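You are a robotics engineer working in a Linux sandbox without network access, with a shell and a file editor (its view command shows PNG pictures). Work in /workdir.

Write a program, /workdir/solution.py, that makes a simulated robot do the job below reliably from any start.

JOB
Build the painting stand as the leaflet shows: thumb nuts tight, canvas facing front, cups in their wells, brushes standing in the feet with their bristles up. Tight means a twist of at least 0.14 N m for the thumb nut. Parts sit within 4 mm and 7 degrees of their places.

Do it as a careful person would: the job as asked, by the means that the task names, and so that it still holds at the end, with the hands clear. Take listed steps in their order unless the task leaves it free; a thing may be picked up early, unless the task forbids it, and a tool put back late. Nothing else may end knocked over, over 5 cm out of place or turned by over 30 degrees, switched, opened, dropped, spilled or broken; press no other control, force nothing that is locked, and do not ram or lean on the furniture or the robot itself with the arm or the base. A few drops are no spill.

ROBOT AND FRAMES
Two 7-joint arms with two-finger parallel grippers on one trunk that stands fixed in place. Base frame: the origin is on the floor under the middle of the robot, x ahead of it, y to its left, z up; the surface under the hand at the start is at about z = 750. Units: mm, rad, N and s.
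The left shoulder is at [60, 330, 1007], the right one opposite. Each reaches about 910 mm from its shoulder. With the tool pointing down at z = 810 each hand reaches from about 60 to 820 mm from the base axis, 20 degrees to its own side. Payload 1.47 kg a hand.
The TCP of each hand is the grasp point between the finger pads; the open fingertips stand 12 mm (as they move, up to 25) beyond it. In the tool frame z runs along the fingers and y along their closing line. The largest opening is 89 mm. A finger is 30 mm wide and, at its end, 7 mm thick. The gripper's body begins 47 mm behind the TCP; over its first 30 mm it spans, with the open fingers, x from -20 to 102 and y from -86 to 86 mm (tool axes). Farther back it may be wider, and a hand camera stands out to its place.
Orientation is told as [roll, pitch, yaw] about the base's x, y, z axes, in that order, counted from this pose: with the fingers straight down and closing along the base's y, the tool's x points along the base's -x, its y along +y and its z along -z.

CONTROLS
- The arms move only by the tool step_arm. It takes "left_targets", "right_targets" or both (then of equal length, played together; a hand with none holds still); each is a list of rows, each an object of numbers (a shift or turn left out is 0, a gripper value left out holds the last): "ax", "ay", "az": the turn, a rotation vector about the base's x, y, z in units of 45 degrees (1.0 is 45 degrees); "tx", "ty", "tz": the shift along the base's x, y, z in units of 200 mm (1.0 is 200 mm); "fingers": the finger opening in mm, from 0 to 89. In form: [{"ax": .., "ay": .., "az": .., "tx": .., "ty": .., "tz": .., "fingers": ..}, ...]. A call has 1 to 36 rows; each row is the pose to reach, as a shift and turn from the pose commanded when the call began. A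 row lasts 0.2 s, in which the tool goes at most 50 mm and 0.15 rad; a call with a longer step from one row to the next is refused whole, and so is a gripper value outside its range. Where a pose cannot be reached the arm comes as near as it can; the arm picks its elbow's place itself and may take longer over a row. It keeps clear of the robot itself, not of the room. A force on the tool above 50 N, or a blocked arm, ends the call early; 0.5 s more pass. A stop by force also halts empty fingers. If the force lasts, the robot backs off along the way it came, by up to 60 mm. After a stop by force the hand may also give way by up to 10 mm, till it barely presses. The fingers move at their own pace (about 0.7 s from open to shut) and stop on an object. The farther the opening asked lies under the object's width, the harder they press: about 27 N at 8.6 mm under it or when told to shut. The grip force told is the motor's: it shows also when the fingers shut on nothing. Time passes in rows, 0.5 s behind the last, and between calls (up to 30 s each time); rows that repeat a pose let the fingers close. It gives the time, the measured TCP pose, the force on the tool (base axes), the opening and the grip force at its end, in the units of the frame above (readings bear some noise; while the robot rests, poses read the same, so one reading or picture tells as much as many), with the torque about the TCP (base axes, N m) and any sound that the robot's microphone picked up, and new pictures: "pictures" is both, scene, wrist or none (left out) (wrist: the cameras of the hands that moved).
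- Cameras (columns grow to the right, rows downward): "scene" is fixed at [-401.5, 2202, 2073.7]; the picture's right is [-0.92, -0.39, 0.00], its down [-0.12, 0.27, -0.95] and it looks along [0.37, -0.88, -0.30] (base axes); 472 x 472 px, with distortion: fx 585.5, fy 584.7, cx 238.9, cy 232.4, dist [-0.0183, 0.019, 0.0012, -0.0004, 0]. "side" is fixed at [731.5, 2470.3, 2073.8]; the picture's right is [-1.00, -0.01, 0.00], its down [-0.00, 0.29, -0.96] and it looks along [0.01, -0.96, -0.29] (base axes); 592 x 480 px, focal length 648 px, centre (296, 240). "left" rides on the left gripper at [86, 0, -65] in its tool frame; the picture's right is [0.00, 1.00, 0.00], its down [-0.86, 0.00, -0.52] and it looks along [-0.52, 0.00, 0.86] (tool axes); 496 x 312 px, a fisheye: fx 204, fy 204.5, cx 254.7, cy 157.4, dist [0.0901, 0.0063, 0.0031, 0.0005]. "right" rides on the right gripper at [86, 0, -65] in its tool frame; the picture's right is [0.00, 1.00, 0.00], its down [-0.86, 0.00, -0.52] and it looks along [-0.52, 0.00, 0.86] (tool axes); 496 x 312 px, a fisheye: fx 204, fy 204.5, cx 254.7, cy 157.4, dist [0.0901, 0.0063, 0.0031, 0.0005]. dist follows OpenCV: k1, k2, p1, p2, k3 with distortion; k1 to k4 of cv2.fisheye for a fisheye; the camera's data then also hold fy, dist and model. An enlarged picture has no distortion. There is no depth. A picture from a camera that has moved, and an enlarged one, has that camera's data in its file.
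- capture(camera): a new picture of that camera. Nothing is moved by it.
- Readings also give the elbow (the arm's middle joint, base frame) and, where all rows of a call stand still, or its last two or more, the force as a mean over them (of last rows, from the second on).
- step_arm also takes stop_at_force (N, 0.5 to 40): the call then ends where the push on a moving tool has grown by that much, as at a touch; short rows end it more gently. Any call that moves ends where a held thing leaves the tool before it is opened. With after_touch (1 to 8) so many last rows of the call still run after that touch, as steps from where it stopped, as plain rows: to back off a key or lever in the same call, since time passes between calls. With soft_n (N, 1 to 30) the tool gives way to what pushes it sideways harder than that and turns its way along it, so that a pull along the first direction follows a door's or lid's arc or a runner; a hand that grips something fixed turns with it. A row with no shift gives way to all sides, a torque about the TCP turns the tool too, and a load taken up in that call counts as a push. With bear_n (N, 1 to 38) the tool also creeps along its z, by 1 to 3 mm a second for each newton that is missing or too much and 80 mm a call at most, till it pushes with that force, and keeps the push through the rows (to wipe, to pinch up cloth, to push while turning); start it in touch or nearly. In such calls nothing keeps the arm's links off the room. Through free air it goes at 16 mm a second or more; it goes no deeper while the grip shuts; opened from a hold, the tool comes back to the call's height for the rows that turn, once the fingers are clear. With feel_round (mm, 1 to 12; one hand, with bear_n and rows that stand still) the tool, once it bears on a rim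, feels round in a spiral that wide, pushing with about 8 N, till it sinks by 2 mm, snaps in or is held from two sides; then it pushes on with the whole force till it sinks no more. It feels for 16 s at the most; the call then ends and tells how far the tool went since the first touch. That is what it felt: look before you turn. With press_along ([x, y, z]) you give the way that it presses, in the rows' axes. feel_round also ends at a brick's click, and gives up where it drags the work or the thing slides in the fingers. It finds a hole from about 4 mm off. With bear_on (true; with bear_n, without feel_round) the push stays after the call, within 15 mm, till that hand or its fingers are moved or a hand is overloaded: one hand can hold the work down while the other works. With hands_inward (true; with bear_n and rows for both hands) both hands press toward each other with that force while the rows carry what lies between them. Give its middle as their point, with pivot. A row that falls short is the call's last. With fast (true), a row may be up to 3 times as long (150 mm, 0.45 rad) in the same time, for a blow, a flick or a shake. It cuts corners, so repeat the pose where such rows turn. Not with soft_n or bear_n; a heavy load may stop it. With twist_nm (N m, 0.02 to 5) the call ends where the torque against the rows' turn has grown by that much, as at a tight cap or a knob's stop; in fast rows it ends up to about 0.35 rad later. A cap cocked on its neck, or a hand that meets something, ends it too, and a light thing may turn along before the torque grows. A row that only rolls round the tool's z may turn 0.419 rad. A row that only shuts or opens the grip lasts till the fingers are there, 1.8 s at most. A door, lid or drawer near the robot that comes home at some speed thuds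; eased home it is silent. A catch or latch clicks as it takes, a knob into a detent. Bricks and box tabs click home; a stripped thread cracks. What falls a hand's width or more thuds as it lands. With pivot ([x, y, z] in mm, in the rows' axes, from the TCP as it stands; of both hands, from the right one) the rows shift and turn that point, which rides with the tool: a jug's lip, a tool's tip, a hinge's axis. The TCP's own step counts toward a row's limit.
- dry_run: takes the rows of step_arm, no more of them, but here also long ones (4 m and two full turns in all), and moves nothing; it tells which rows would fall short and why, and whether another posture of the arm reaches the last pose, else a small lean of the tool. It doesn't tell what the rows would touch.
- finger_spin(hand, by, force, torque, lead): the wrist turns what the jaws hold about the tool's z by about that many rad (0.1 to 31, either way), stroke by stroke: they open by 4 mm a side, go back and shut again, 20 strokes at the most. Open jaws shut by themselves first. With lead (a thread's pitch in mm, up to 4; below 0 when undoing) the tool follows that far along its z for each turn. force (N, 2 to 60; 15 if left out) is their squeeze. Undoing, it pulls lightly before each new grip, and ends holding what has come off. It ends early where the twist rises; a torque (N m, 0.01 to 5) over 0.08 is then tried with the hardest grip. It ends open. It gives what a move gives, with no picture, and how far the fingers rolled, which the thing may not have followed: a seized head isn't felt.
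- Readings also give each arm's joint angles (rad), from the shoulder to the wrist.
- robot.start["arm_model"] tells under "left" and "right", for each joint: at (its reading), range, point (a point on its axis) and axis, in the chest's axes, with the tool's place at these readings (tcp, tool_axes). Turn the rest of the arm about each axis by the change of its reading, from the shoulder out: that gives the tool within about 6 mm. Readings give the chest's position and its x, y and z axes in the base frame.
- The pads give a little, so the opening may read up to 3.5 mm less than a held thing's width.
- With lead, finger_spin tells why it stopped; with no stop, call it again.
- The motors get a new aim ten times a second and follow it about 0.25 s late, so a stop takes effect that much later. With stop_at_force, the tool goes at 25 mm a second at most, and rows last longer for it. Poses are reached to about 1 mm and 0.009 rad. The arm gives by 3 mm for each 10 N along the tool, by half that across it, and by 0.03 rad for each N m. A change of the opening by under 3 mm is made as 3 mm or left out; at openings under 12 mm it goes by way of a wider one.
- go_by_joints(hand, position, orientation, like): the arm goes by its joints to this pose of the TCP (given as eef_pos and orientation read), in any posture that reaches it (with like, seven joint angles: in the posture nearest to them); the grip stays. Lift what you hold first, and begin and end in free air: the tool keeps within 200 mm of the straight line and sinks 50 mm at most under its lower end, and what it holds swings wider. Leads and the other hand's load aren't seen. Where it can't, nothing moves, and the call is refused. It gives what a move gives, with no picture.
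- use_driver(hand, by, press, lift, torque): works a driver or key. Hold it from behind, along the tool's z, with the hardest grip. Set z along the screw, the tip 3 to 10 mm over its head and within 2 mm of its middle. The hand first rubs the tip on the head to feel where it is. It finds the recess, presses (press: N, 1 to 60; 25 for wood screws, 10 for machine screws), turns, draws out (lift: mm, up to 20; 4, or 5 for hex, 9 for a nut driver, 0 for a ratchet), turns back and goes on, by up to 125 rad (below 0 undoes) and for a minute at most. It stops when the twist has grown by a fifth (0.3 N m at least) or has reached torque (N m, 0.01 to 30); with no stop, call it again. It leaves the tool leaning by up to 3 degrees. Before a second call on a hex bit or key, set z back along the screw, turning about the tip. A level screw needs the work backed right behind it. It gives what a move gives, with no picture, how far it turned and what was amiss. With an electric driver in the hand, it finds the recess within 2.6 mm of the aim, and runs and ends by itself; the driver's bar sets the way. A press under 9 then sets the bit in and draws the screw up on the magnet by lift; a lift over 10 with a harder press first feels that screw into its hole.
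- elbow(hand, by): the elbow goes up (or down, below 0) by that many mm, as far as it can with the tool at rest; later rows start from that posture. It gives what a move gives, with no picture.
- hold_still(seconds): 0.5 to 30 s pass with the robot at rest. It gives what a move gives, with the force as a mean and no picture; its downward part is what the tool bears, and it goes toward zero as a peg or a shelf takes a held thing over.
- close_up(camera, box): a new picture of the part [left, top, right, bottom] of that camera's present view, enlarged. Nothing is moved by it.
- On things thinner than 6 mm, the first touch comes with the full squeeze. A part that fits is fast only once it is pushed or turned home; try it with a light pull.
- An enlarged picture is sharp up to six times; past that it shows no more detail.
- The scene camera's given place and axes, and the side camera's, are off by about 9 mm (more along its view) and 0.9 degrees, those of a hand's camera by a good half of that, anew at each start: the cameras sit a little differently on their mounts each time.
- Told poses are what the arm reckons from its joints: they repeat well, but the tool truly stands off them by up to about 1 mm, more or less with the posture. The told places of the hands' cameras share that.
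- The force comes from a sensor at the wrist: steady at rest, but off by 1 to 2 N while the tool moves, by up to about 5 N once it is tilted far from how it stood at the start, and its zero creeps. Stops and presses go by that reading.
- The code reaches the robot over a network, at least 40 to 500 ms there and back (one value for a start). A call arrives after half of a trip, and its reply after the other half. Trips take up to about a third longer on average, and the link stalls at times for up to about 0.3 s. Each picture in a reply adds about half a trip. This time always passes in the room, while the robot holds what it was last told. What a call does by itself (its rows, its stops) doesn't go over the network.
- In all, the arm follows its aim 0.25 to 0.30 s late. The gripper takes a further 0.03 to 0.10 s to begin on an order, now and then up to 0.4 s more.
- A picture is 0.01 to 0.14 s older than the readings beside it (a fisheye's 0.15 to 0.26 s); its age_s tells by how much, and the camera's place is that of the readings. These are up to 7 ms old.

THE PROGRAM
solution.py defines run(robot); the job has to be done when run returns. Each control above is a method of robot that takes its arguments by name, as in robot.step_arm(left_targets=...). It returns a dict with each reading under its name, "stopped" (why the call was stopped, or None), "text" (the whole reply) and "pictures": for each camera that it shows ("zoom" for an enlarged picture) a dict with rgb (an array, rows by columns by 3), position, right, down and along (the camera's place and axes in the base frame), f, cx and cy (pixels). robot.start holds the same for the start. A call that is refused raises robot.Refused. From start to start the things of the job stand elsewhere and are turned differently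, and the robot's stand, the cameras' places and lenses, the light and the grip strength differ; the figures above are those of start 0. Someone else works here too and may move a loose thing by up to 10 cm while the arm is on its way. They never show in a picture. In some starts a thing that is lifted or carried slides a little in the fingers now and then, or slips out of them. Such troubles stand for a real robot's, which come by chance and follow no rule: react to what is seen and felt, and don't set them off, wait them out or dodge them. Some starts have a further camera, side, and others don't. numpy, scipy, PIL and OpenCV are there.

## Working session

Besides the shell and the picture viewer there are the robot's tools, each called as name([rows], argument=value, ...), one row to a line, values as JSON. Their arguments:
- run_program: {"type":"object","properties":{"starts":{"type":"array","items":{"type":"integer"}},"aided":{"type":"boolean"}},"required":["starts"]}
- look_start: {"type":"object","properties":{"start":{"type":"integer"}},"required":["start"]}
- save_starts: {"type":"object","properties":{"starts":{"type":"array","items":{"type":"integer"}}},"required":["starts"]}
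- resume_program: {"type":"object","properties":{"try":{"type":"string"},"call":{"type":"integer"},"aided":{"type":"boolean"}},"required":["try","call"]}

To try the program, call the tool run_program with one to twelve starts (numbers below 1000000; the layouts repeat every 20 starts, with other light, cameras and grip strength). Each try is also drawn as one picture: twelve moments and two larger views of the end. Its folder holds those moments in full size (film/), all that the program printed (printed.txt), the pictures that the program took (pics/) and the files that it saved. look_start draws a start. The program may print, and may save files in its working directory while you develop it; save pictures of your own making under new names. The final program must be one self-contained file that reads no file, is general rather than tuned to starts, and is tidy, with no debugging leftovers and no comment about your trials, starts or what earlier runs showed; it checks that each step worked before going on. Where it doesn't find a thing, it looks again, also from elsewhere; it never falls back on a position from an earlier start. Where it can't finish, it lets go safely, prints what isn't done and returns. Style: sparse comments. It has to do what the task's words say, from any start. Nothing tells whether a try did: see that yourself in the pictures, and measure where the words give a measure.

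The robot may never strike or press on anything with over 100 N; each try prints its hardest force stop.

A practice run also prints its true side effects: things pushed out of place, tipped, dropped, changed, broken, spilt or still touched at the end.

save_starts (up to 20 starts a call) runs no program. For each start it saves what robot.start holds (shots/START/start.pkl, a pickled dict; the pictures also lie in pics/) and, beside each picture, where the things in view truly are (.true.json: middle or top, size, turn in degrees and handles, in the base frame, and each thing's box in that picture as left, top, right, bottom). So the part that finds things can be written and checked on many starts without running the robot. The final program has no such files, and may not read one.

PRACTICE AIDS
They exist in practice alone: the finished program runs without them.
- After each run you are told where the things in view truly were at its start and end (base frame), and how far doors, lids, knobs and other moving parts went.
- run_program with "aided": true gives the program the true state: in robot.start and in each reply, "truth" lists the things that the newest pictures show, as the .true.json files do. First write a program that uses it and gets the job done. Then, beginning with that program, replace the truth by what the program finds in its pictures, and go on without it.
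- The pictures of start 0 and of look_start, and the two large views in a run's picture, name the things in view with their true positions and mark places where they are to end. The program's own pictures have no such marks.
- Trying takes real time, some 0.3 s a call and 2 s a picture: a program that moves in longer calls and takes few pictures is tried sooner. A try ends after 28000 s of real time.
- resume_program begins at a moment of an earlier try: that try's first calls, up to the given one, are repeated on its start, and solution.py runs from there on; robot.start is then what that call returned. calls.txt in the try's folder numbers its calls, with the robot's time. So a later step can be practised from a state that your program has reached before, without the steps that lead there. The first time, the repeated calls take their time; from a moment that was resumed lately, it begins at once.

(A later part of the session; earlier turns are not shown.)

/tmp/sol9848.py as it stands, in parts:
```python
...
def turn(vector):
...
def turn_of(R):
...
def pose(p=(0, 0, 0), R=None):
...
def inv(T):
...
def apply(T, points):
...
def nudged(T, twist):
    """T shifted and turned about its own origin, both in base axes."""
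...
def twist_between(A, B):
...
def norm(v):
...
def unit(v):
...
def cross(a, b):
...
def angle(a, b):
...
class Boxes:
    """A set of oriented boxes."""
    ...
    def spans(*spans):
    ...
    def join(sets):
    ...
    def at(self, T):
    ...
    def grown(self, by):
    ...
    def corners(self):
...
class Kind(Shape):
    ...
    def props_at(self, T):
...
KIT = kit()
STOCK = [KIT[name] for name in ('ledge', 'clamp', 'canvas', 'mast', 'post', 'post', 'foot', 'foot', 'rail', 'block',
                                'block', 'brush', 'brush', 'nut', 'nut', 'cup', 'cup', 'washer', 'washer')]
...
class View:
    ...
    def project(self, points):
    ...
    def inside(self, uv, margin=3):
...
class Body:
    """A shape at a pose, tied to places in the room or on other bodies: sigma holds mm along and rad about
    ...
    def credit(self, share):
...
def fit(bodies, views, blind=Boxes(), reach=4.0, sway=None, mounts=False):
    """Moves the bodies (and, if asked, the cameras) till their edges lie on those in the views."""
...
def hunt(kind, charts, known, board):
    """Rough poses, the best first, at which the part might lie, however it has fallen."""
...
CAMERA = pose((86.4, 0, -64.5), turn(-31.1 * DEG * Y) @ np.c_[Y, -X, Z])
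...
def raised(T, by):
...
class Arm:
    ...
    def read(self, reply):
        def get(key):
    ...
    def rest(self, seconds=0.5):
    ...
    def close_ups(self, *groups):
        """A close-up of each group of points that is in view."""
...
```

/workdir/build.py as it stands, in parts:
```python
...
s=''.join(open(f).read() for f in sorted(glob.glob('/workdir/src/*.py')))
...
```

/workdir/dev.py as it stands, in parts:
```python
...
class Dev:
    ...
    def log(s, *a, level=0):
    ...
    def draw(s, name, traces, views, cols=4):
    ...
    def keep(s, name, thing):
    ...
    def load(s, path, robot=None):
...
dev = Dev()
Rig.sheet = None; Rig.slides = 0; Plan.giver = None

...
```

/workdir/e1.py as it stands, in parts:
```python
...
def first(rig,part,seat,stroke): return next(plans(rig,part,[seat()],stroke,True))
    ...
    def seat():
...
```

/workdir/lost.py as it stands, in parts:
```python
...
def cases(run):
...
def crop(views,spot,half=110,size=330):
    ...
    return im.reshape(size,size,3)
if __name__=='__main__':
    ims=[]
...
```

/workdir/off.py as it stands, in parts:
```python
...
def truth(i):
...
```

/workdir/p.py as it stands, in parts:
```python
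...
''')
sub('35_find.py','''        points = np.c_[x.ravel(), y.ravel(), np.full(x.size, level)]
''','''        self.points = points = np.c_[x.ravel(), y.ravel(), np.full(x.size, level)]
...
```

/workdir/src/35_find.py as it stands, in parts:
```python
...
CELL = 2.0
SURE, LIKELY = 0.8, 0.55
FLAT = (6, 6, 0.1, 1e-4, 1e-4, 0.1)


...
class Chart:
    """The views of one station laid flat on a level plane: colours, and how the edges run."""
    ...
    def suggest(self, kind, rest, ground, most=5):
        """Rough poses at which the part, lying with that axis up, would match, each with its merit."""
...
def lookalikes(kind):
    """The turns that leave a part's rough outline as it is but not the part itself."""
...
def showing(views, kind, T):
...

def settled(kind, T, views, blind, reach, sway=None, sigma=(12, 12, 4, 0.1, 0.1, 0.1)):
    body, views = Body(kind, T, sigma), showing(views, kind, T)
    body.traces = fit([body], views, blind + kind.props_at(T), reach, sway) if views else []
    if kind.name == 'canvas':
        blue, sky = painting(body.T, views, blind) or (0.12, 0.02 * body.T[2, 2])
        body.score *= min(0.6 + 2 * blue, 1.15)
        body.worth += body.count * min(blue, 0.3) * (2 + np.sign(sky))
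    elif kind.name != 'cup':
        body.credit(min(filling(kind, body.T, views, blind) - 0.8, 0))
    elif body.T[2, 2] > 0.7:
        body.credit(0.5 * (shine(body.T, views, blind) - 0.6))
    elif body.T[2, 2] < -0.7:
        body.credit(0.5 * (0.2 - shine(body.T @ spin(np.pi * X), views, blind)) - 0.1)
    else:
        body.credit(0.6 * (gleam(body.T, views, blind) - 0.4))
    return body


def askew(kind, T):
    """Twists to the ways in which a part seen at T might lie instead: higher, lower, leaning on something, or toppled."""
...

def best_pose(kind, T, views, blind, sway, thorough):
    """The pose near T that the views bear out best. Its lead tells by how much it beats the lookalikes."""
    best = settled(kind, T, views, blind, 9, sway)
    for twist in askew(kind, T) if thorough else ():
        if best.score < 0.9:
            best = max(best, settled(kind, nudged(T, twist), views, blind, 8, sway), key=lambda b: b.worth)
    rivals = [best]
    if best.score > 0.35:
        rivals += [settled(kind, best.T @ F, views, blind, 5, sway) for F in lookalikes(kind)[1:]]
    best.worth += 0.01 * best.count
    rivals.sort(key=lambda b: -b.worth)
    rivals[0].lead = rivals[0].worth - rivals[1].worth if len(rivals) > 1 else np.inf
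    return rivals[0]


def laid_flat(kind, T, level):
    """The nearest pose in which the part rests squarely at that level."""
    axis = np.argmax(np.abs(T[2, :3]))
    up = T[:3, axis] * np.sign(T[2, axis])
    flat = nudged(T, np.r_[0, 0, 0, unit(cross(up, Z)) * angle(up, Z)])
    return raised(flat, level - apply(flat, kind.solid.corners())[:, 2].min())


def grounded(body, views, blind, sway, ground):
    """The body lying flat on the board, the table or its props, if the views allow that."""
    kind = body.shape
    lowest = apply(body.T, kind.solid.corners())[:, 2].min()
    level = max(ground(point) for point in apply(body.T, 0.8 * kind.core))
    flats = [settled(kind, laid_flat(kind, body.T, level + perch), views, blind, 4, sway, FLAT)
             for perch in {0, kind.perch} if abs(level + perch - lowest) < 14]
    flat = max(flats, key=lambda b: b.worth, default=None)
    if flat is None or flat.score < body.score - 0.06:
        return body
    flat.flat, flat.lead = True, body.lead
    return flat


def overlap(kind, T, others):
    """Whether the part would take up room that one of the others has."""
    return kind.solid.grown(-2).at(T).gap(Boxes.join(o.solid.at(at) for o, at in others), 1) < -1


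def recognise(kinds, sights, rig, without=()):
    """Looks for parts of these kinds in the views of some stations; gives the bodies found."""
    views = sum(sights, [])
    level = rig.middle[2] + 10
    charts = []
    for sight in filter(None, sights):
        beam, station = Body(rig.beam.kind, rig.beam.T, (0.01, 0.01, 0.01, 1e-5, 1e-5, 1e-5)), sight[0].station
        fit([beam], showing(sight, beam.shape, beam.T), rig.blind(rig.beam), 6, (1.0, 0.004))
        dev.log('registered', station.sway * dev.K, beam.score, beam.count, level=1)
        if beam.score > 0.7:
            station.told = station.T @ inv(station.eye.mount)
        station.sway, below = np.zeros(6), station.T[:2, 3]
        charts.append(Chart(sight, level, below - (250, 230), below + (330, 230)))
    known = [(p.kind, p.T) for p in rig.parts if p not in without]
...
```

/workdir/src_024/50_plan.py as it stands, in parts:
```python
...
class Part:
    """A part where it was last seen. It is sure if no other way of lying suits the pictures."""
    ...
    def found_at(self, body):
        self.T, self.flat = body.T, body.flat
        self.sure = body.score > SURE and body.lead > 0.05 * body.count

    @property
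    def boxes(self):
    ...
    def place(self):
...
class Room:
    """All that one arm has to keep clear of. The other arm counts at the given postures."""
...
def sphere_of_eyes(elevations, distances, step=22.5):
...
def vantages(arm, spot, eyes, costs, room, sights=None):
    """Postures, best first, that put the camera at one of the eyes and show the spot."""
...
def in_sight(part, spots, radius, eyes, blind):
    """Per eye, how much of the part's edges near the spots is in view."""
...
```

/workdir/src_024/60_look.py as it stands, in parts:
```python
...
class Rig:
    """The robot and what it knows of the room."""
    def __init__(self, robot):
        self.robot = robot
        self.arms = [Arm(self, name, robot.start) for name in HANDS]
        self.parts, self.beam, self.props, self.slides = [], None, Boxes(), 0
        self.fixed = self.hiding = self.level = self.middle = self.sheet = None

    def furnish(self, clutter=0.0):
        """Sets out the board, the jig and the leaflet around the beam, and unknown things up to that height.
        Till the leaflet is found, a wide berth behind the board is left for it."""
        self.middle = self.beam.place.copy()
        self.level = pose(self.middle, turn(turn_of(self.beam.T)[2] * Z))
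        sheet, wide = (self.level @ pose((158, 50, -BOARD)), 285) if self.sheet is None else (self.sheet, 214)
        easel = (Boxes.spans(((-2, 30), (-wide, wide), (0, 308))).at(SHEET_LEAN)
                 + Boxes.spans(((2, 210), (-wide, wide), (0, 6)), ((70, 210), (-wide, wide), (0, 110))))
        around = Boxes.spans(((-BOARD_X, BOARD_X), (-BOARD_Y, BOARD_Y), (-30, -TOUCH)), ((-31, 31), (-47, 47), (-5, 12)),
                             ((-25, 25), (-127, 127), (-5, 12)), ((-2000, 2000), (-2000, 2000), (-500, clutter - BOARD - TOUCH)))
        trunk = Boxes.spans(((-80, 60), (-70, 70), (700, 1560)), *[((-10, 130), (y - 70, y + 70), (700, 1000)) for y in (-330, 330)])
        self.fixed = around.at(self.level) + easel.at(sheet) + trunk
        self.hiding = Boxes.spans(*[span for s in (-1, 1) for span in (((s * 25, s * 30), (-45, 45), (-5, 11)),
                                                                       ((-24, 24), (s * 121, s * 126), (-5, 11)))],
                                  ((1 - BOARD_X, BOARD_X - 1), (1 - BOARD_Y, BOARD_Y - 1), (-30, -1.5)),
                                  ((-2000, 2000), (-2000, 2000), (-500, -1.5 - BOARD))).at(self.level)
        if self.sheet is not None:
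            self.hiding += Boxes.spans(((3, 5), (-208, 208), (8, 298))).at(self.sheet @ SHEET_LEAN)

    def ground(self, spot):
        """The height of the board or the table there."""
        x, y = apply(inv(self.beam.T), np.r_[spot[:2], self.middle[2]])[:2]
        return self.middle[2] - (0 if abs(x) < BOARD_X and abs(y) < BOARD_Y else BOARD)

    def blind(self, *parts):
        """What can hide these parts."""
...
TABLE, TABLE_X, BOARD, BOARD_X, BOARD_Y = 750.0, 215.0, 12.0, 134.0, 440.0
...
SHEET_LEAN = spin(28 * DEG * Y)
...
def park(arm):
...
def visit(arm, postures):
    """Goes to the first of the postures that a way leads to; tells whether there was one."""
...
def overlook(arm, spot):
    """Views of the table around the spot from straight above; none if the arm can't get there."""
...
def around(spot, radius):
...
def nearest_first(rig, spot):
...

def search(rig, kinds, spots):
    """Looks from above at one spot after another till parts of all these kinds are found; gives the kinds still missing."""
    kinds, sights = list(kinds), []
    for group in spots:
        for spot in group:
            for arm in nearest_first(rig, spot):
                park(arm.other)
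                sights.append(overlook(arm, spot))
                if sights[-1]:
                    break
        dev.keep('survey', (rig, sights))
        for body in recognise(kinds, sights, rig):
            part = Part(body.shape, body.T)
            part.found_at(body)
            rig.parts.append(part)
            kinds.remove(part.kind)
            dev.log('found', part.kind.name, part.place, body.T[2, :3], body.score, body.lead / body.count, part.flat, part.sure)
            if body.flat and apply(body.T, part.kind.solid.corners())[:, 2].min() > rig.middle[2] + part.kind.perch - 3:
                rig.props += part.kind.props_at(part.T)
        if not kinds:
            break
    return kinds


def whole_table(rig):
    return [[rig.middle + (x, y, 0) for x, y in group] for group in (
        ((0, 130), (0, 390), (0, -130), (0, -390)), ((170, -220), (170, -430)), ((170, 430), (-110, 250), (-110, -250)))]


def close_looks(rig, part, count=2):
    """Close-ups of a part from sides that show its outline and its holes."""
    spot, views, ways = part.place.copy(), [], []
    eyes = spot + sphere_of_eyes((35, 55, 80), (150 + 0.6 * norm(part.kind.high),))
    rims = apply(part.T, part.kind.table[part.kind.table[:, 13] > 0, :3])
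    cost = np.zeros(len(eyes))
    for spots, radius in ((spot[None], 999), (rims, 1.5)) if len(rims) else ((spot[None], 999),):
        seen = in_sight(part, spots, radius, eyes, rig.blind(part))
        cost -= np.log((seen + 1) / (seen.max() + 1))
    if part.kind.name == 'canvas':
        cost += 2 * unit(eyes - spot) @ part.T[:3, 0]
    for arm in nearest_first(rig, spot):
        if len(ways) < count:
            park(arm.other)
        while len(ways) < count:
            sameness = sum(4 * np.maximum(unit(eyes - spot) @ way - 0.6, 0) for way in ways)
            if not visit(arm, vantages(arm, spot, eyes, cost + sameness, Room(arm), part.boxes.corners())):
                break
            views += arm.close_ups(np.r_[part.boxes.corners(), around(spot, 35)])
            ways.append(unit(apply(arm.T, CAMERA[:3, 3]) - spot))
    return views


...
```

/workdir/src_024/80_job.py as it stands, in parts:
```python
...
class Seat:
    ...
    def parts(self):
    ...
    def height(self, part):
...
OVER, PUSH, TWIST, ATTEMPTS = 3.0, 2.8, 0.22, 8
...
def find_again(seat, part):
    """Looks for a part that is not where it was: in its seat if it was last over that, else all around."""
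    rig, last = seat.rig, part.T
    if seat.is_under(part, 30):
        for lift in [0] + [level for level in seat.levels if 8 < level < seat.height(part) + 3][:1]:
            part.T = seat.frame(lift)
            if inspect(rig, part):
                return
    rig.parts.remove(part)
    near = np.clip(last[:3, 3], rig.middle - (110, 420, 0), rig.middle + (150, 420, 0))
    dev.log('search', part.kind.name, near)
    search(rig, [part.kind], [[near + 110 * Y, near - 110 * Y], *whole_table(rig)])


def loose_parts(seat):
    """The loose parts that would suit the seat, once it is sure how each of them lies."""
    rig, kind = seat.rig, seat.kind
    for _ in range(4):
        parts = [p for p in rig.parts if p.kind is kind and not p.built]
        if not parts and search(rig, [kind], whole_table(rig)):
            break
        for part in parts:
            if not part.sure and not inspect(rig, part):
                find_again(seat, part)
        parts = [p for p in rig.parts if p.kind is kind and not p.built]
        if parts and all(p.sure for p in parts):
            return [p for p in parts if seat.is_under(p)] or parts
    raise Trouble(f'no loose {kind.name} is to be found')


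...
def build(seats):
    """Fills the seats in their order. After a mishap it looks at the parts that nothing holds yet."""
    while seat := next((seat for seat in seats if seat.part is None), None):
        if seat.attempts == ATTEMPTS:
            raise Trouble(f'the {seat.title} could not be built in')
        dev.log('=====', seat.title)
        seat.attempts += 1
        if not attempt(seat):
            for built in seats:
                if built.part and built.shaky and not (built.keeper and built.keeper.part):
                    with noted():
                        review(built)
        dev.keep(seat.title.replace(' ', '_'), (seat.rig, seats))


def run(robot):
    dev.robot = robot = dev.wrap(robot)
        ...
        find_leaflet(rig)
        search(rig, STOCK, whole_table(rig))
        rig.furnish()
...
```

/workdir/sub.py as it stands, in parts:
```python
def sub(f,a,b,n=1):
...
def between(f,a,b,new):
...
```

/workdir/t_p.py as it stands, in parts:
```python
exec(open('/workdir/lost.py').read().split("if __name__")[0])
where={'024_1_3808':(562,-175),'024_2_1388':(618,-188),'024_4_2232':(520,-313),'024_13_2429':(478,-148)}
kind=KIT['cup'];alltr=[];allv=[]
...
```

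```bash
cd /workdir && cat > e.py <<'E'
from sub import *
between('35_find.py',"def best_pose(",None,'''def laid_flat(kind, T, level):
    """The nearest pose in which the part rests squarely at that level."""
    axis = np.argmax(np.abs(T[2, :3]))
    up = T[:3, axis] * np.sign(T[2, axis])
    flat = nudged(T, np.r_[0, 0, 0, unit(cross(up, Z)) * angle(up, Z)])
    return raised(flat, level - apply(flat, kind.solid.corners())[:, 2].min())


def merit_of(body):
    return body.worth + 0.05 * body.count * body.flat


class Finder:
    """Works out from some views, near or far ones, how a loose part lies among the other things."""

    def __init__(self, rig, views, others, near):
        self.views, self.ground, self.near = views, rig.ground, near
        self.blind, self.bed = rig.hiding + others, rig.bed + others

    def settle(self, kind, T, reach, flat=False):
        """The fit that begins at T, marked down as far as the part would float or sink into something."""
        sway = (0.8, 0.003) if self.near else (0.6, 0.0015) if flat else (0.4, 0.0007)
        body = settled(kind, T, self.views, self.blind, reach, sway, FLAT if flat else LOOSE)
        gap = kind.solid.at(body.T).gap(self.bed)
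        body.credit(-0.025 * max(gap - kind.perch - 6, (0 if self.near else -3) - gap, 0))
        body.flat = flat
        return body

    def grounded(self, body):
        """The body lying flat on the board, the table or its props, if the views allow that."""
        kind = body.shape
        lowest = apply(body.T, kind.solid.corners())[:, 2].min()
        level = max(self.ground(point) for point in apply(body.T, 0.8 * kind.core))
        flats = [self.settle(kind, laid_flat(kind, body.T, level + perch), 4, True)
                 for perch in {0, kind.perch} if abs(level + perch - lowest) < 14 and body.score > 0.35]
        flat = max(flats, key=merit_of, default=body)
        return flat if flat.score > body.score - 0.06 else body

    def among_lookalikes(self, body):
        """The best of the body and its lookalikes. Its lead tells by how much it beats the next."""
        turns = lookalikes(body.shape)[1:] if body.score > 0.2 else []
        body.worth += 0.01 * body.count
        rivals = sorted([body] + [self.settle(body.shape, body.T @ F, 5) for F in turns], key=merit_of, reverse=True)
        best, *rest = sorted([self.grounded(rival) for rival in rivals[:3]], key=merit_of, reverse=True)
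        best.lead = merit_of(best) - merit_of(rest[0]) if rest else np.inf
        return best

    def best_pose(self, kind, T, thorough):
        """The pose near T that the views bear out best."""
        plain = rival = self.settle(kind, T, 9)
        best = self.among_lookalikes(plain)
        for twist in askew(kind, T) if thorough and best.score < 0.9 else ():
            if rival.score < 0.9:
                rival = max(rival, self.settle(kind, nudged(T, twist), 8), key=merit_of)
        return best if rival is plain else max(best, self.among_lookalikes(rival), key=merit_of)


def overlap(kind, T, others):
    """Whether the part would take up room that one of the others has."""
    return kind.solid.grown(-2).at(T).gap(Boxes.join(o.solid.at(at) for o, at in others), 1) < -1


def chart_of(sight, rig):
    """The chart of one station's views, lined up on the base beam where that shows."""
    beam, station = Body(rig.beam.kind, rig.beam.T, (0.01, 0.01, 0.01, 1e-5, 1e-5, 1e-5)), sight[0].station
    fit([beam], showing(sight, beam.shape, beam.T), rig.blind(rig.beam), 6, (1.0, 0.004))
    dev.log('registered', station.sway * dev.K, beam.score, beam.count, level=1)
    if beam.score > 0.7:
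        station.told = station.T @ inv(station.eye.mount)
    station.sway, below = np.zeros(6), station.T[:2, 3]
    return Chart(sight, rig.middle[2] + 10, below - (250, 230), below + (330, 230))


def recognise(kinds, sights, rig):
    """Looks for parts of these kinds in the views of some stations: as they come in the kit, then lying on any face,
    then fallen anyhow. Gives the bodies found beyond doubt and, after them, the doubtful ones, the best first."""
    views, charts = sum(sights, []), [chart_of(sight, rig) for sight in sights if sight]
    taken = [(p.kind, p.T) for p in rig.parts]
    wanted, found, doubtful, hints = list(kinds), [], [], {kind: [] for kind in kinds}
    for effort in range(3):
        for kind in dict.fromkeys(wanted):
            others = Boxes.join(k.opaque.at(at) for k, at in taken)
            if effort < 2:
                hints[kind] += [hint for rest in (kind.rests[:1], kind.rests[1:])[effort] for chart in charts
                                for hint in chart.suggest(kind, rest, rig.ground)]
                poses = [T for _, T in sorted(hints[kind], key=lambda hint: -hint[0])]
            else:
                poses = hunt(kind, charts, rig.hiding + rig.props + others, rig.middle[2])
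            seen = []
            for T in poses:
                if kind not in wanted or len(seen) > 3 + wanted.count(kind):
                    break
                if overlap(kind, T, taken) and effort < 2 or any(
                        norm(T[:3, 3] - S[:3, 3]) < 12 and abs(T[2, :3] @ S[2, :3]) > 0.9 for S in seen):
                    continue
                seen.append(T)
                if effort == 1 and not kind.perch:
                    T = raised(T, rig.middle[2] - BOARD / 2 - rig.ground(T[:3, 3]))
                body = Finder(rig, views, others, False).best_pose(kind, T, effort == 1)
                dev.log('   try', kind.name, effort, T[:3, 3].round(), body.T[:3, 3].round(), body.T[2, :3], body.score, body.count, body.lead, level=1)
                odd = kind.paint == 'steel' and abs(body.T[2, 2]) < 0.5 or kind.name == 'block' and not body.flat
                if body.count < 50 or overlap(kind, body.T, taken):
                    continue
                if body.score > SURE + 0.1 * odd:
                    wanted.remove(kind)
                    found.append(body)
                    taken.append((kind, body.T))
                else:
                    doubtful.append(body)
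    return found + sorted(doubtful, key=lambda b: 0.15 * (abs(b.T[2, :3] @ b.shape.rests[0]) < 0.5) - b.score)
''')
sub('35_find.py',"sigma=(12, 12, 4, 0.1, 0.1, 0.1)):","sigma=LOOSE):")
sub('35_find.py',"""SURE, LIKELY = 0.8, 0.55
FLAT = (6, 6, 0.1, 1e-4, 1e-4, 0.1)
""","""SURE, LIKELY, FAINT = 0.8, 0.55, 0.42
FLAT, LOOSE = (6, 6, 0.1, 1e-4, 1e-4, 0.1), (12, 12, 4, 0.1, 0.1, 0.1)
""")
sub('60_look.py',"self.fixed = self.hiding = self.level","self.fixed = self.bed = self.hiding = self.level")
between('60_look.py',"        self.hiding = Boxes.spans(","    def ground(",'''        jig = [span for s in (-1, 1) for span in (((s * 25, s * 30), (-45, 45), (-5, 11)), ((-24, 24), (s * 121, s * 126), (-5, 11)))]
        self.bed = self.hiding = Boxes.spans(*jig, ((1 - BOARD_X, BOARD_X - 1), (1 - BOARD_Y, BOARD_Y - 1), (-30, -1.5)),
                                             ((-2000, 2000), (-2000, 2000), (-500, -1.5 - BOARD))).at(self.level)
        if self.sheet is not None:
            self.hiding = self.bed + Boxes.spans(((3, 5), (-208, 208), (8, 298))).at(self.sheet @ SHEET_LEAN)

''')
between('60_look.py',"def search(","def whole_table(",'''def search(rig, kinds, spots, wary=True):
    """Looks from above at one group of spots after another till parts of all these kinds are found; tells whether they
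    were. If wary, a doubtful find counts only once a close look bears it out."""
    kinds, sights, phantoms = list(kinds), [], []
    for group in spots:
        for spot in group:
            for arm in nearest_first(rig, spot):
                park(arm.other)
                sights.append(overlook(arm, spot))
                if sights[-1]:
                    break
        dev.keep('survey', (rig, sights))
        least, allowed = FAINT if wary and group is spots[-1] else LIKELY, len(phantoms) + 3
        for body in recognise(kinds, sights, rig):
            part = Part(body.shape, body.T)
            if (part.kind not in kinds or body.score < least or overlap(part.kind, part.T, [(p.kind, p.T) for p in rig.parts])
                    or any(norm(part.place - b.T[:3, 3]) < 10 and body.score < b.score + 0.1 for b in phantoms)):
                continue
            part.found_at(body)
            rig.parts.append(part)
            dev.log('found', part.kind.name, part.place, body.T[2, :3], body.score, body.lead / body.count, part.flat, part.sure)
            if wary and not part.sure and not (len(phantoms) < allowed and inspect(rig, part)):
                rig.parts.remove(part)
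                phantoms.append(body)
                continue
            kinds.remove(part.kind)
            if part.flat and part.boxes.corners()[:, 2].min() > rig.middle[2] + part.kind.perch - 3 and not wary:
                rig.props += part.kind.props_at(part.T)
        if not kinds:
            break
    return not kinds


''')
between('60_look.py',"def close_looks(",None,'''def looks_at(rig, part):
    """Close-ups of a part from one side after another, each chosen to show its outline and its holes anew."""
    spot, ways = part.place.copy(), []
    eyes = spot + sphere_of_eyes((35, 55, 80), (150 + 0.6 * norm(part.kind.high),))
    rims = apply(part.T, part.kind.table[part.kind.table[:, 13] > 0, :3])
    cost = np.zeros(len(eyes))
    for spots, radius in ((spot[None], 999), (rims, 1.5)) if len(rims) else ((spot[None], 999),):
        seen = in_sight(part, spots, radius, eyes, rig.blind(part))
        cost -= np.log((seen + 1) / (seen.max() + 1))
    if part.kind.name == 'canvas':
        cost += 2 * unit(eyes - spot) @ part.T[:3, 0]
    for arm in nearest_first(rig, spot):
        park(arm.other)
        while visit(arm, vantages(arm, spot, eyes, cost, Room(arm), part.boxes.corners())):
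            yield arm.close_ups(np.r_[part.boxes.corners(), around(spot, 35)])
            way = unit(apply(arm.T, CAMERA[:3, 3]) - spot)
            cost += 4 * np.maximum(unit(eyes - spot) @ way - 0.6, 0)


def close_looks(rig, part, count=2):
    return sum(itertools.islice(looks_at(rig, part), count), [])


def inspect(rig, part):
    """Takes close looks at how a loose part lies, more of them while that is in doubt; tells whether it is there."""
    others, looks, views = Boxes.join(p.kind.opaque.at(p.T) for p in rig.parts if p is not part), looks_at(rig, part), []
    for _ in range(2):
        views += sum(itertools.islice(looks, 2), [])
        body = Finder(rig, views, others, True).best_pose(part.kind, part.T, True)
        dev.keep('inspect', (rig, part, views))
        dev.draw('inspect', body.traces, views)
        dev.log('inspect', part.kind.name, twist_between(part.T, body.T) * dev.K, body.score, body.lead / (body.count + 1), body.flat, body.T[2, :3])
        if body.score < 0.3 or is_sure(body):
            break
    if body.score > LIKELY:
        part.found_at(body)
        part.sure = part.inspected = True
    return body.score > LIKELY
''')
sub('60_look.py',"spot, ways = part.place.copy(), []","spot = part.place.copy()")
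sub('50_plan.py',"""        self.T, self.flat = body.T, body.flat
        self.sure = body.score > SURE and body.lead > 0.05 * body.count
""","""        self.T, self.flat, self.sure = body.T, body.flat, is_sure(body)
""")
sub('35_find.py',"""def merit_of(body):""","""def is_sure(body):
    return body.score > SURE and body.lead > 0.05 * body.count


def merit_of(body):""")
sub('80_job.py',"""        for lift in [0] + [level for level in seat.levels if 8 < level < seat.height(part) + 3][:1]:
""","""        for lift in [0] + [level for level in seat.levels if 8 < level < seat.height(part) + 3]:
""")
sub('80_job.py',"""        if not parts and search(rig, [kind], whole_table(rig)):
            break
""","""        if not parts and not search(rig, [kind], whole_table(rig)):
            seat.attempts = max(seat.attempts, ATTEMPTS - 1)
            break
""")
sub('80_job.py',"search(rig, STOCK, whole_table(rig))","search(rig, STOCK, whole_table(rig), wary=False)")
sub('80_job.py',"if seat.attempts == ATTEMPTS:","if seat.attempts >= ATTEMPTS:")
sub('../dev.py',"Rig.sheet = None; Rig.slides = 0;","Rig.sheet = None; Rig.slides = 0; Rig.bed = property(lambda s: s.__dict__.get('bed') or s.hiding[slice(0, 6)], lambda s, v: s.__dict__.update(bed=v));")
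sub('../h1.py',"search(rig, STOCK, whole_table(rig))","search(rig, STOCK, whole_table(rig), False)")
E
PYTHONPATH=. python3 e.py; cat > t_rec.py <<'E'
exec(open('/workdir/off.py').read())
import time
dev.verbose=int(os.environ.get('V',0))
def pick(bodies,kinds,rig):
    kinds=list(kinds);out=[]
    for b in bodies:
        if b.shape in kinds and b.score>LIKELY and not overlap(b.shape,b.T,[(p.kind,p.T) for p in rig.parts]+[(o.shape,o.T) for o in out]): kinds.remove(b.shape);out.append(b)
    return out
for i in map(int,sys.argv[1:]):
    f=[f for f in sorted(glob.glob(f'runs/0[12][0-9]_start*/k0[01]*_survey.pkl')) if int(f.split('start')[1].split('/')[0])%20==i and int(f.split('/k')[1][:4])<110]
    f=min([x for x in f if os.path.dirname(x)==os.path.dirname(f[-1])])
    rig,sights=dev.load(f);t=time.process_time()
    if len(rig.parts)>1: print('not first',f);continue
    rig.beam.T=pose(rig.beam.place,turn(turn_of(rig.beam.T)[2]*Z));rig.furnish()
    found=pick(recognise(STOCK,sights,rig),STOCK,rig)
    tr=truth(i);out=[]
    for b in found:
        n=b.shape.name;ds=[b.T[:3,3]-c for m,c in tr if m==n];d=min(ds,key=norm) if ds else np.zeros(3)
        if norm(d)>3.5 or b.score<.75 or not is_sure(b) or not b.flat or n=='nut' and b.T[2,2]<.9: out.append('%s%s %.2f/%.2f%s'%(n,'' if norm(d)<3.5 else '!!'+str(d.round().astype(int).tolist()),b.score,min(b.lead/b.count,9),'' if b.flat and n!='nut' else ' up'+str(b.T[2,:3].round(1).tolist())))
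    print(i,f[5:8],'%.0fs'%(time.process_time()-t),len(found),'MISS',[k.name for k in set(STOCK) if STOCK.count(k)>[b.shape for b in found].count(k)],' | '.join(out),flush=True)
E
echo '(python3 t_rec.py 0 1 2 3 4 5 6 7 8 9 > /tmp/a.txt 2>&1 & python3 t_rec.py 10 11 12 13 14 15 16 17 18 19 > /tmp/b.txt 2>&1; wait); cat /tmp/a.txt /tmp/b.txt' > t_all.sh; sh t_all.sh
```

```text
0 024 28s 19 MISS [] rail 0.95/9.00 up[0.2, -0.0, 1.0] | nut 0.90/0.31 up[0.0, -0.4, 0.9]
1 024 58s 19 MISS [] block!![-2, -2, -2] 0.91/0.24 up[0.4, 0.0, 0.9] | nut 0.80/0.15 up[0.2, -0.1, 1.0] | washer 0.80/9.00 | cup 0.77/0.34 | cup 0.76/0.38
2 024 40s 19 MISS [] post 0.88/0.04 | foot 0.96/0.04 | rail 0.95/9.00 up[-0.3, -0.1, 1.0] | nut 0.72/0.07 up[-0.0, 0.0, 1.0]
3 024 31s 19 MISS [] nut 0.82/0.33 up[0.9, 0.0, 0.5]
4 024 30s 19 MISS [] ledge!![-4, 0, 0] 0.99/0.25 | post!![-3, 1, 0] 0.88/0.08 | rail!![-4, 0, 0] 0.99/9.00 | cup 0.85/0.48 up[0.1, 0.1, 1.0] | clamp 0.96/0.30 up[-0.3, -0.0, 0.9]
5 018 29s 19 MISS [] clamp 0.98/0.19 up[0.2, 0.1, 1.0]
6 024 30s 19 MISS [] rail 0.84/9.00 up[0.2, -0.1, 1.0]
7 024 30s 19 MISS [] rail 0.95/9.00 up[-0.2, -0.1, 1.0]
8 018 44s 19 MISS [] rail 0.91/9.00 up[0.1, -0.1, 1.0] | nut 0.77/0.15 up[-0.0, 0.0, 1.0]
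9 024 37s 19 MISS [] post!![4, 8, -7] 0.85/0.00
10 018 28s 19 MISS [] 
11 024 29s 19 MISS [] rail 0.87/9.00 up[0.2, -0.0, 1.0] | block 0.95/0.33 up[-0.0, -0.4, 0.9]
12 018 55s 19 MISS [] rail 0.98/9.00 up[-0.1, -0.1, 1.0] | washer 0.79/9.00 | cup 0.77/0.40
13 024 29s 19 MISS [] foot 0.98/0.00
14 017 27s 19 MISS [] foot 0.97/0.00 | rail 0.95/9.00 up[-0.1, 0.0, 1.0]
15 018 29s 19 MISS [] rail 0.88/9.00 up[-0.2, -0.1, 1.0] | block 0.93/0.24 up[0.4, -0.3, 0.9]
16 024 58s 18 MISS ['canvas'] block 0.96/0.32 up[0.4, 0.0, 0.9] | cup 0.79/0.49
17 017 33s 19 MISS [] rail 0.96/9.00 up[-0.0, 0.0, 1.0] | clamp 0.99/0.22 up[0.3, -0.0, 0.9]
18 024 35s 19 MISS [] clamp 0.99/0.28 up[-0.2, 0.0, 1.0] | rail 0.95/9.00 up[0.7, -0.0, 0.7]
19 018 30s 19 MISS [] block 0.92/0.21 up[-0.3, 0.2, 0.9] | cup!![3, -2, 0] 0.98/0.59 | washer 0.84/9.00 up[0.0, 0.0, 1.0] | block 0.94/0.28 up[0.0, -0.4, 0.9] | nut 0.87/0.29 up[0.1, -0.4, 0.9]
```

```bash
cd /workdir && grep -h "found canvas" runs/024_start16/log.txt; grep -h "found post" runs/024_start9/log.txt | head -2; (V=1 python3 t_rec.py 16 | grep -i "canvas\|regis" | cut -c1-200 > /tmp/a.txt & V=1 python3 t_rec.py 9 | grep "try post" > /tmp/b.txt; wait); cat /tmp/a.txt /tmp/b.txt
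```

```text
[106 170s c84] found canvas [ 737.53 -280.49  811.86] [0. 0. 1.] 0.74 0.61 True False
[91 106s c40] found post [702.08 409.29 774.85] [ 1. -0. -0.] 0.87 0.08 True True
[91 106s c40] found post [745.66 404.54 767.85] [1. 0. 0.] 0.68 0.03 True False
[0 0s c1] registered [ 1.54 -0.29 -0.33 -1.05  2.04 -5.05] 0.96 397.99
[0 0s c1] registered [ 0.09 -1.2   0.05  0.63 -0.57 -3.6 ] 0.97 173.75
[0 0s c1] registered [ 0.9  -0.1   0.19  0.23  4.96  1.28] 0.91 512.29
[0 0s c1] registered [-0.1  -0.58  0.26  0.54  2.64  0.88] 0.77 140.54
[0 0s c9]    try canvas 0 [ 706. -252.  812.] [ 703. -255.  813.] [ 0.03 -0.02  1.  ] 0.15 250.88 inf
[0 0s c9]    try canvas 0 [ 706. -282.  812.] [ 704. -281.  812.] [ 0.03 -0.    1.  ] 0.20 209.99 inf
[0 0s c9]    try canvas 0 [642. 301. 812.] [635. 299. 814.] [-0.1  0.   1. ] 0.15 334.81 inf
[0 0s c9]    try canvas 0 [642. 261. 812.] [640. 259. 810.] [-0.02  0.02  1.  ] 0.11 271.08 inf
[0 0s c9]    try canvas 0 [627. 215. 812.] [626. 217. 815.] [0.05 0.02 1.  ] 0.16 271.94 inf
[0 0s c32]    try canvas 1 [ 706. -252.  806.] [ 709. -250.  805.] [-0.71  0.03 -0.71] 0.38 382.19 203.55
[0 0s c33]    try canvas 1 [ 706. -282.  806.] [ 707. -281.  807.] [-0.71  0.01  0.71] 0.47 360.60 196.05
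[0 0s c34]    try canvas 1 [ 638. -247.  831.] [ 641. -247.  830.] [0.72 0.69 0.  ] 0.05 346.43 inf
[0 0s c35]    try canvas 1 [642. 301. 806.] [638. 310. 810.] [0.33 0.1  0.94] -0.04 211.90 inf
[0 0s c36]    try canvas 1 [642. 261. 806.] [635. 260. 812.] [0.28 0.01 0.96] 0.08 224.83 inf
[0 0s c48] hunt canvas [438. 405. 801.] 0.89 [440. 437. 805.] 0.88 [438. 355. 800.] 0.88 [444. 106. 805.] 0.83 [446. 147. 817.] 0.83 [442.  84. 797.] 0.82
[0 0s c48]    try canvas 2 [438. 405. 801.] [440. 407. 802.] [ 0.36 -0.03  0.93] 0.39 249.91 1.45
[0 0s c48]    try canvas 2 [440. 437. 805.] [441. 444. 805.] [-0.36  0.05  0.93] 0.42 225.49 4.26
[0 0s c49]    try canvas 2 [438. 355. 800.] [439. 352. 802.] [-0.35  0.02  0.93] 0.40 269.44 0.81
[0 0s c49]    try canvas 2 [444. 106. 805.] [445.  99. 809.] [0.03 0.   1.  ] 0.15 220.07 inf
[0 0s c49]    try canvas 2 [446. 147. 817.] [448. 149. 822.] [ 0.03  0.08 -1.  ] -0.06 238.95 inf
16 024 53s 18 MISS ['canvas'] block 0.96/0.32 up[0.4, 0.0, 0.9] | cup 0.79/0.49
[0 0s c16]    try post 0 [704. 410. 773.] [702. 409. 775.] [ 1. -0. -0.] 0.87 413.38 23.30
[0 0s c16]    try post 0 [746. 368. 773.] [742. 392. 775.] [1. 0. 0.] 0.61 359.23 19.27
[0 0s c16]    try post 0 [ 642. -318.  773.] [ 640. -316.  771.] [0.99 0.16 0.01] -0.11 363.36 inf
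[0 0s c16]    try post 0 [ 604. -318.  773.] [ 603. -317.  771.] [ 1.   -0.03  0.03] -0.02 342.09 inf
[0 0s c16]    try post 0 [636. 561. 761.] [635. 555. 766.] [ 0.97 -0.23 -0.03] -0.01 283.61 inf
[0 0s c28]    try post 1 [746. 368. 773.] [746. 406. 768.] [1. 0. 0.] 0.69 346.36 8.89
[0 0s c29]    try post 1 [ 642. -318.  773.] [ 642. -314.  764.] [ 1.   -0.04 -0.03] -0.13 205.80 inf
[0 0s c30]    try post 1 [ 604. -318.  773.] [ 617. -319.  767.] [ 0.98 -0.21  0.01] 0.04 284.05 inf
[0 0s c30]    try post 1 [636. 561. 761.] [635. 556. 752.] [ 1.   -0.02 -0.02] 0.06 127.98 inf
[0 0s c31]    try post 1 [583. 561. 761.] [580. 557. 751.] [ 0.99 -0.1  -0.  ] -0.34 202.96 inf
[0 0s c35]    try post 2 [749. 422. 766.] [746. 417. 768.] [-0. -1. -0.] 0.85 309.30 0.86
```

```bash
cd /workdir && cat > t_h.py <<'E'
exec(open('/workdir/lost.py').read().split("if __name__")[0])
dev.verbose=int(os.environ.get('V',0))
where={'024_0_236':(544,213),'024_1_128':(548,-35),'024_1_3808':(562,-175),'024_2_1388':(618,-188),'024_3_269':(490,74),'024_4_690':(449,111),'024_4_2232':(520,-313),'024_6_115':(428,98),'024_11_230':(426,-30),'024_11_1187':(489,-176),'024_13_807':(617,-164),'024_13_2429':(478,-148),'024_13_2739':(461,100),'024_18_545':(644,-157),'024_6_748':(427,36)}
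C=[c for c in cases(24) if c[0] in where]
if sys.argv[1] in 'ab': C=C['ab'.index(sys.argv[1])::2]
else: C=[c for c in C if c[0][4:] in sys.argv]
for name,kind,near,fs,fo in C:
    for f in fs[:2]:
        rig,sights=dev.load(f); t=time.process_time()
        bs=recognise([KIT[kind]],sights,rig); t=time.process_time()-t
        print(name,kind,where[name],len(sights),'%.0fs'%t,*['%s up%s %.2f/%.2f%s'%(b.T[:3,3].round().astype(int),b.T[2,:3].round(1),b.score,min(b.lead/b.count,9),'F'*b.flat) for b in bs[:3]],flush=True)
        if bs and is_sure(bs[0]): break
E
(python3 t_h.py a > /tmp/a.txt 2>&1 & python3 t_h.py b > /tmp/b.txt 2>&1; wait); cat /tmp/a.txt /tmp/b.txt | sed 's/  */ /g; s/\[ /[/g; s/ \]/]/g'
```

```text
024_0_236 post (544, 213) 2 9s [544 212 783] up[0.1 -1. 0.1] 0.88/0.08 [532 450 762] up[0.8 -0.7 0.] 0.12/9.00 [653 -25 780] up[1. -0.2 -0.] 0.08/9.00
024_1_3808 cup (562, -175) 2 1s [560 -178 776] up[1. -0. 0.] 1.11/0.08F [557 -179 782] up[0. -0. 1.] 0.09/9.00 [568 94 781] up[-0. -0.2 1.] 0.05/9.00
024_3_269 post (490, 74) 2 4s [488 94 795] up[0. 1. 0.2] 0.81/0.14 [489 62 824] up[0. -1. -0.1] 0.72/0.09
024_4_2232 cup (520, -313) 2 10s [520 -313 777] up[1. -0. -0.] 0.88/0.08F [520 -313 777] up[1. -0. -0.] 0.87/0.07F [662 -214 765] up[0.2 -0.6 -0.8] 0.48/0.32
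024_6_748 post (427, 36) 2 6s [455 48 854] up[-0.8 -0.2 0.5] 0.31/0.06 [457 49 848] up[0.9 -0. 0.5] 0.29/0.01 [461 83 830] up[-0. 0.8 -0.6] 0.43/0.02
024_6_748 post (427, 36) 6 20s [282 -579 761] up[1. -0.1 0.] 0.47/0.01 [209 477 768] up[-0.8 0.6 -0.] 0.12/9.00 [287 -574 764] up[1. -0.1 0.1] 0.11/9.00
024_11_1187 canvas (489, -176) 2 11s [490 -171 784] up[1. 0. 0.] 0.82/0.25 [549 -177 818] up[0. -0. 1.] 0.27/0.05 [549 -172 810] up[0.1 0. 1.] 0.24/0.14
024_13_2429 cup (478, -148) 2 12s [478 -148 777] up[-1. -0. -0.] 0.77/0.13F [478 -150 777] up[1. -0. 0.] 0.73/0.07F [384 88 771] up[0.2 0.3 -0.9] 0.50/0.30
024_13_2429 cup (478, -148) 6 29s [478 -148 777] up[-1. 0. -0.] 0.77/0.12F [478 -148 777] up[1. 0. -0.] 0.75/0.11F [478 -149 777] up[1. -0. -0.] 0.72/0.07F
024_18_545 canvas (644, -157) 2 11s [674 -187 803] up[-0.3 -0. 1.] 0.21/0.20 [635 -142 800] up[0. -0. 1.] 0.14/9.00 [675 -150 797] up[0.1 -0. 1.] 0.14/9.00
024_18_545 canvas (644, -157) 6 29s [675 -184 804] up[-0.3 -0. 0.9] 0.16/9.00 [307 217 815] up[-0. 0. 1.] 0.15/9.00 [691 -161 808] up[-0.3 -0. 0.9] 0.12/9.00
024_1_128 foot (548, -35) 2 10s [535 -30 798] up[-0.3 0. 1.] 0.92/0.18 [442 143 835] up[0.7 0.7 -0.] -0.21/9.00 [557 15 838] up[1. 0. -0.1] -0.34/9.00
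024_2_1388 cup (618, -188) 2 11s [618 -189 776] up[-0.1 1. -0.] 0.89/0.11 [619 -189 776] up[0.3 1. -0.] 0.89/0.14 [773 -101 774] up[0.1 -0.7 -0.7] 0.54/0.35
024_4_690 rail (449, 111) 2 9s [437 105 809] up[-0. 0.5 -0.9] 0.97/9.00 [433 132 765] up[-0.2 -0.1 1.] 0.09/9.00 [480 360 763] up[0.9 0. -0.3] -0.07/9.00
024_6_115 foot (428, 98) 2 10s [438 62 799] up[-0.3 -0. 1.] 0.94/0.13 [386 91 835] up[0.9 0.4 -0.1] -0.60/9.00 [468 118 829] up[0.6 0.8 -0.] -0.61/9.00
024_11_230 foot (426, -30) 2 12s [439 -31 796] up[-0.2 -0.6 0.8] 0.89/0.12 [457 1 842] up[1. -0.1 -0.1] -0.13/9.00 [423 -77 836] up[0.9 -0.3 -0.] -0.31/9.00
024_13_807 canvas (617, -164) 2 12s [616 -164 790] up[1. 0.1 0.] 0.77/0.25 [377 -333 802] up[0. -0. 1.] 0.40/0.25 [615 -1 816] up[-0. 0. 1.] 0.31/0.24
024_13_807 canvas (617, -164) 6 29s [616 -164 790] up[1. 0.1 0.] 0.75/0.24 [695 39 806] up[0.4 0.2 0.9] 0.35/0.00 [379 -222 812] up[0.2 -0.1 1.] 0.25/0.23
024_13_2739 brush (461, 100) 2 8s [480 102 821] up[0.4 -0.3 0.9] 0.92/0.79 [394 -51 768] up[1. -0. 0.3] 0.32/0.10 [395 -50 775] up[0.9 0. 0.3] 0.32/0.09
```

```bash
cd /workdir && V=1 python3 t_h.py 18_545 | grep -v regis | cut -c1-220 | sed 's/  */ /g' | head -24; cat > t_p.py <<'E'
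exec(open('/workdir/lost.py').read().split("if __name__")[0])
where={'024_18_545':(644,-157,800),'024_6_748':(427,36,800)}
rows=[]
for name,kind,near,fs,fo in cases(24):
    if name in where:
        rig,sights=dev.load(fs[1]); spot=np.array(where[name],float); print(rig.middle, rig.sheet[:3,3])
        ims=[crop(s,spot,140,330) for s in sights if s and any(v.inside(v.project(spot),30).all() for v in s)]
        rows.append(np.hstack((ims+[np.zeros((330,330,3),np.uint8)]*4)[:4]))
Image.fromarray(np.vstack(rows)).save('v/a.png')
E
python3 t_p.py
```

```text
[0 0s c2] try canvas 0 [ 675. -187. 800.] [ 676. -186. 797.] [0.04 0.04 1. ] 0.02 218.67 inf
[0 0s c2] try canvas 0 [ 693. -164. 800.] [ 697. -162. 795.] [0.03 0.03 1. ] 0.01 229.05 inf
[0 0s c2] try canvas 0 [ 672. -155. 800.] [ 675. -150. 797.] [ 0.07 -0.01 1. ] 0.14 206.14 inf
[0 0s c2] try canvas 0 [ 650. -182. 800.] [ 652. -181. 799.] [0. 0.04 1. ] 0.08 219.37 inf
[0 0s c2] try canvas 0 [ 640. -141. 800.] [ 635. -142. 800.] [ 0.01 -0.01 1. ] 0.14 246.42 inf
[0 0s c5] try canvas 1 [ 661. -180. 831.] [ 670. -174. 827.] [-0.02 1. 0.02] 0.09 300.80 inf
[0 0s c6] try canvas 1 [ 641. -171. 831.] [ 637. -168. 835.] [-0.67 0.74 0.03] -0.30 332.26 inf
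[0 0s c7] try canvas 1 [ 675. -187. 806.] [ 674. -187. 803.] [-0.3 -0.01 0.95] 0.21 251.79 49.75
[0 0s c8] try canvas 1 [ 693. -164. 806.] [ 689. -163. 809.] [-0.34 -0.01 0.94] 0.11 265.96 inf
[0 0s c9] try canvas 1 [ 672. -155. 806.] [ 670. -155. 807.] [-0.7 -0.05 0.71] 0.04 255.98 inf
[0 0s c11] hunt canvas [ 541. -269. 823.] 0.26 [ 643. -163. 813.] 0.26 [544. 218. 904.] 0.26 [ 541. -239. 826.] 0.23 [549. 136. 873.] 0.22 [550. 296. 806.] 0.21
[0 0s c11] try canvas 2 [ 541. -269. 823.] [ 540. -267. 824.] [-0.2 0.02 -0.98] -0.02 257.63 inf
[0 0s c11] try canvas 2 [ 643. -163. 813.] [ 639. -161. 819.] [-0.59 0.8 -0.08] 0.19 381.74 inf
[0 0s c11] try canvas 2 [544. 218. 904.] [544. 215. 908.] [-0.14 -0.98 0.11] -0.59 161.17 inf
[0 0s c11] try canvas 2 [ 541. -239. 826.] [ 539. -236. 832.] [-0.23 -0.04 -0.97] -0.21 298.75 inf
[0 0s c11] try canvas 2 [549. 136. 873.] [551. 138. 875.] [ 0.14 -0.99 0.03] -0.11 188.51 inf
024_18_545 canvas (644, -157) 2 11s [ 674 -187 803] up[-0.3 -0. 1. ] 0.21/0.20 [ 635 -142 800] up[ 0. -0. 1.] 0.14/9.00 [ 675 -150 797] up[ 0.1 -0. 1. ] 0.14/9.00
[0 0s c15] try canvas 0 [ 676. -186. 800.] [ 677. -185. 797.] [0.04 0.02 1. ] 0.03 483.16 inf
[0 0s c15] try canvas 0 [ 695. -163. 800.] [ 697. -160. 799.] [ 0.01 -0.01 1. ] 0.08 423.01 inf
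[0 0s c15] try canvas 0 [ 652. -180. 800.] [ 653. -178. 797.] [0.04 0.02 1. ] 0.07 481.94 inf
[0 0s c15] try canvas 0 [ 672. -155. 800.] [ 676. -151. 796.] [ 0.06 -0.03 1. ] 0.05 368.30 inf
[0 0s c15] try canvas 0 [309. 217. 812.] [307. 217. 815.] [-0. 0.02 1. ] 0.15 547.09 inf
[0 0s c22] try canvas 1 [ 661. -180. 831.] [ 663. -178. 831.] [0. 1. 0.03] 0.08 600.73 inf
[0 0s c24] try canvas 1 [ 641. -171. 831.] [ 642. -168. 824.] [0.04 1. 0.03] 0.10 592.33 inf
[423.47  21.18 762.02] [602.41  95.32 750.02]
[425.1   19.09 761.74] [602.75 101.21 749.74]
```

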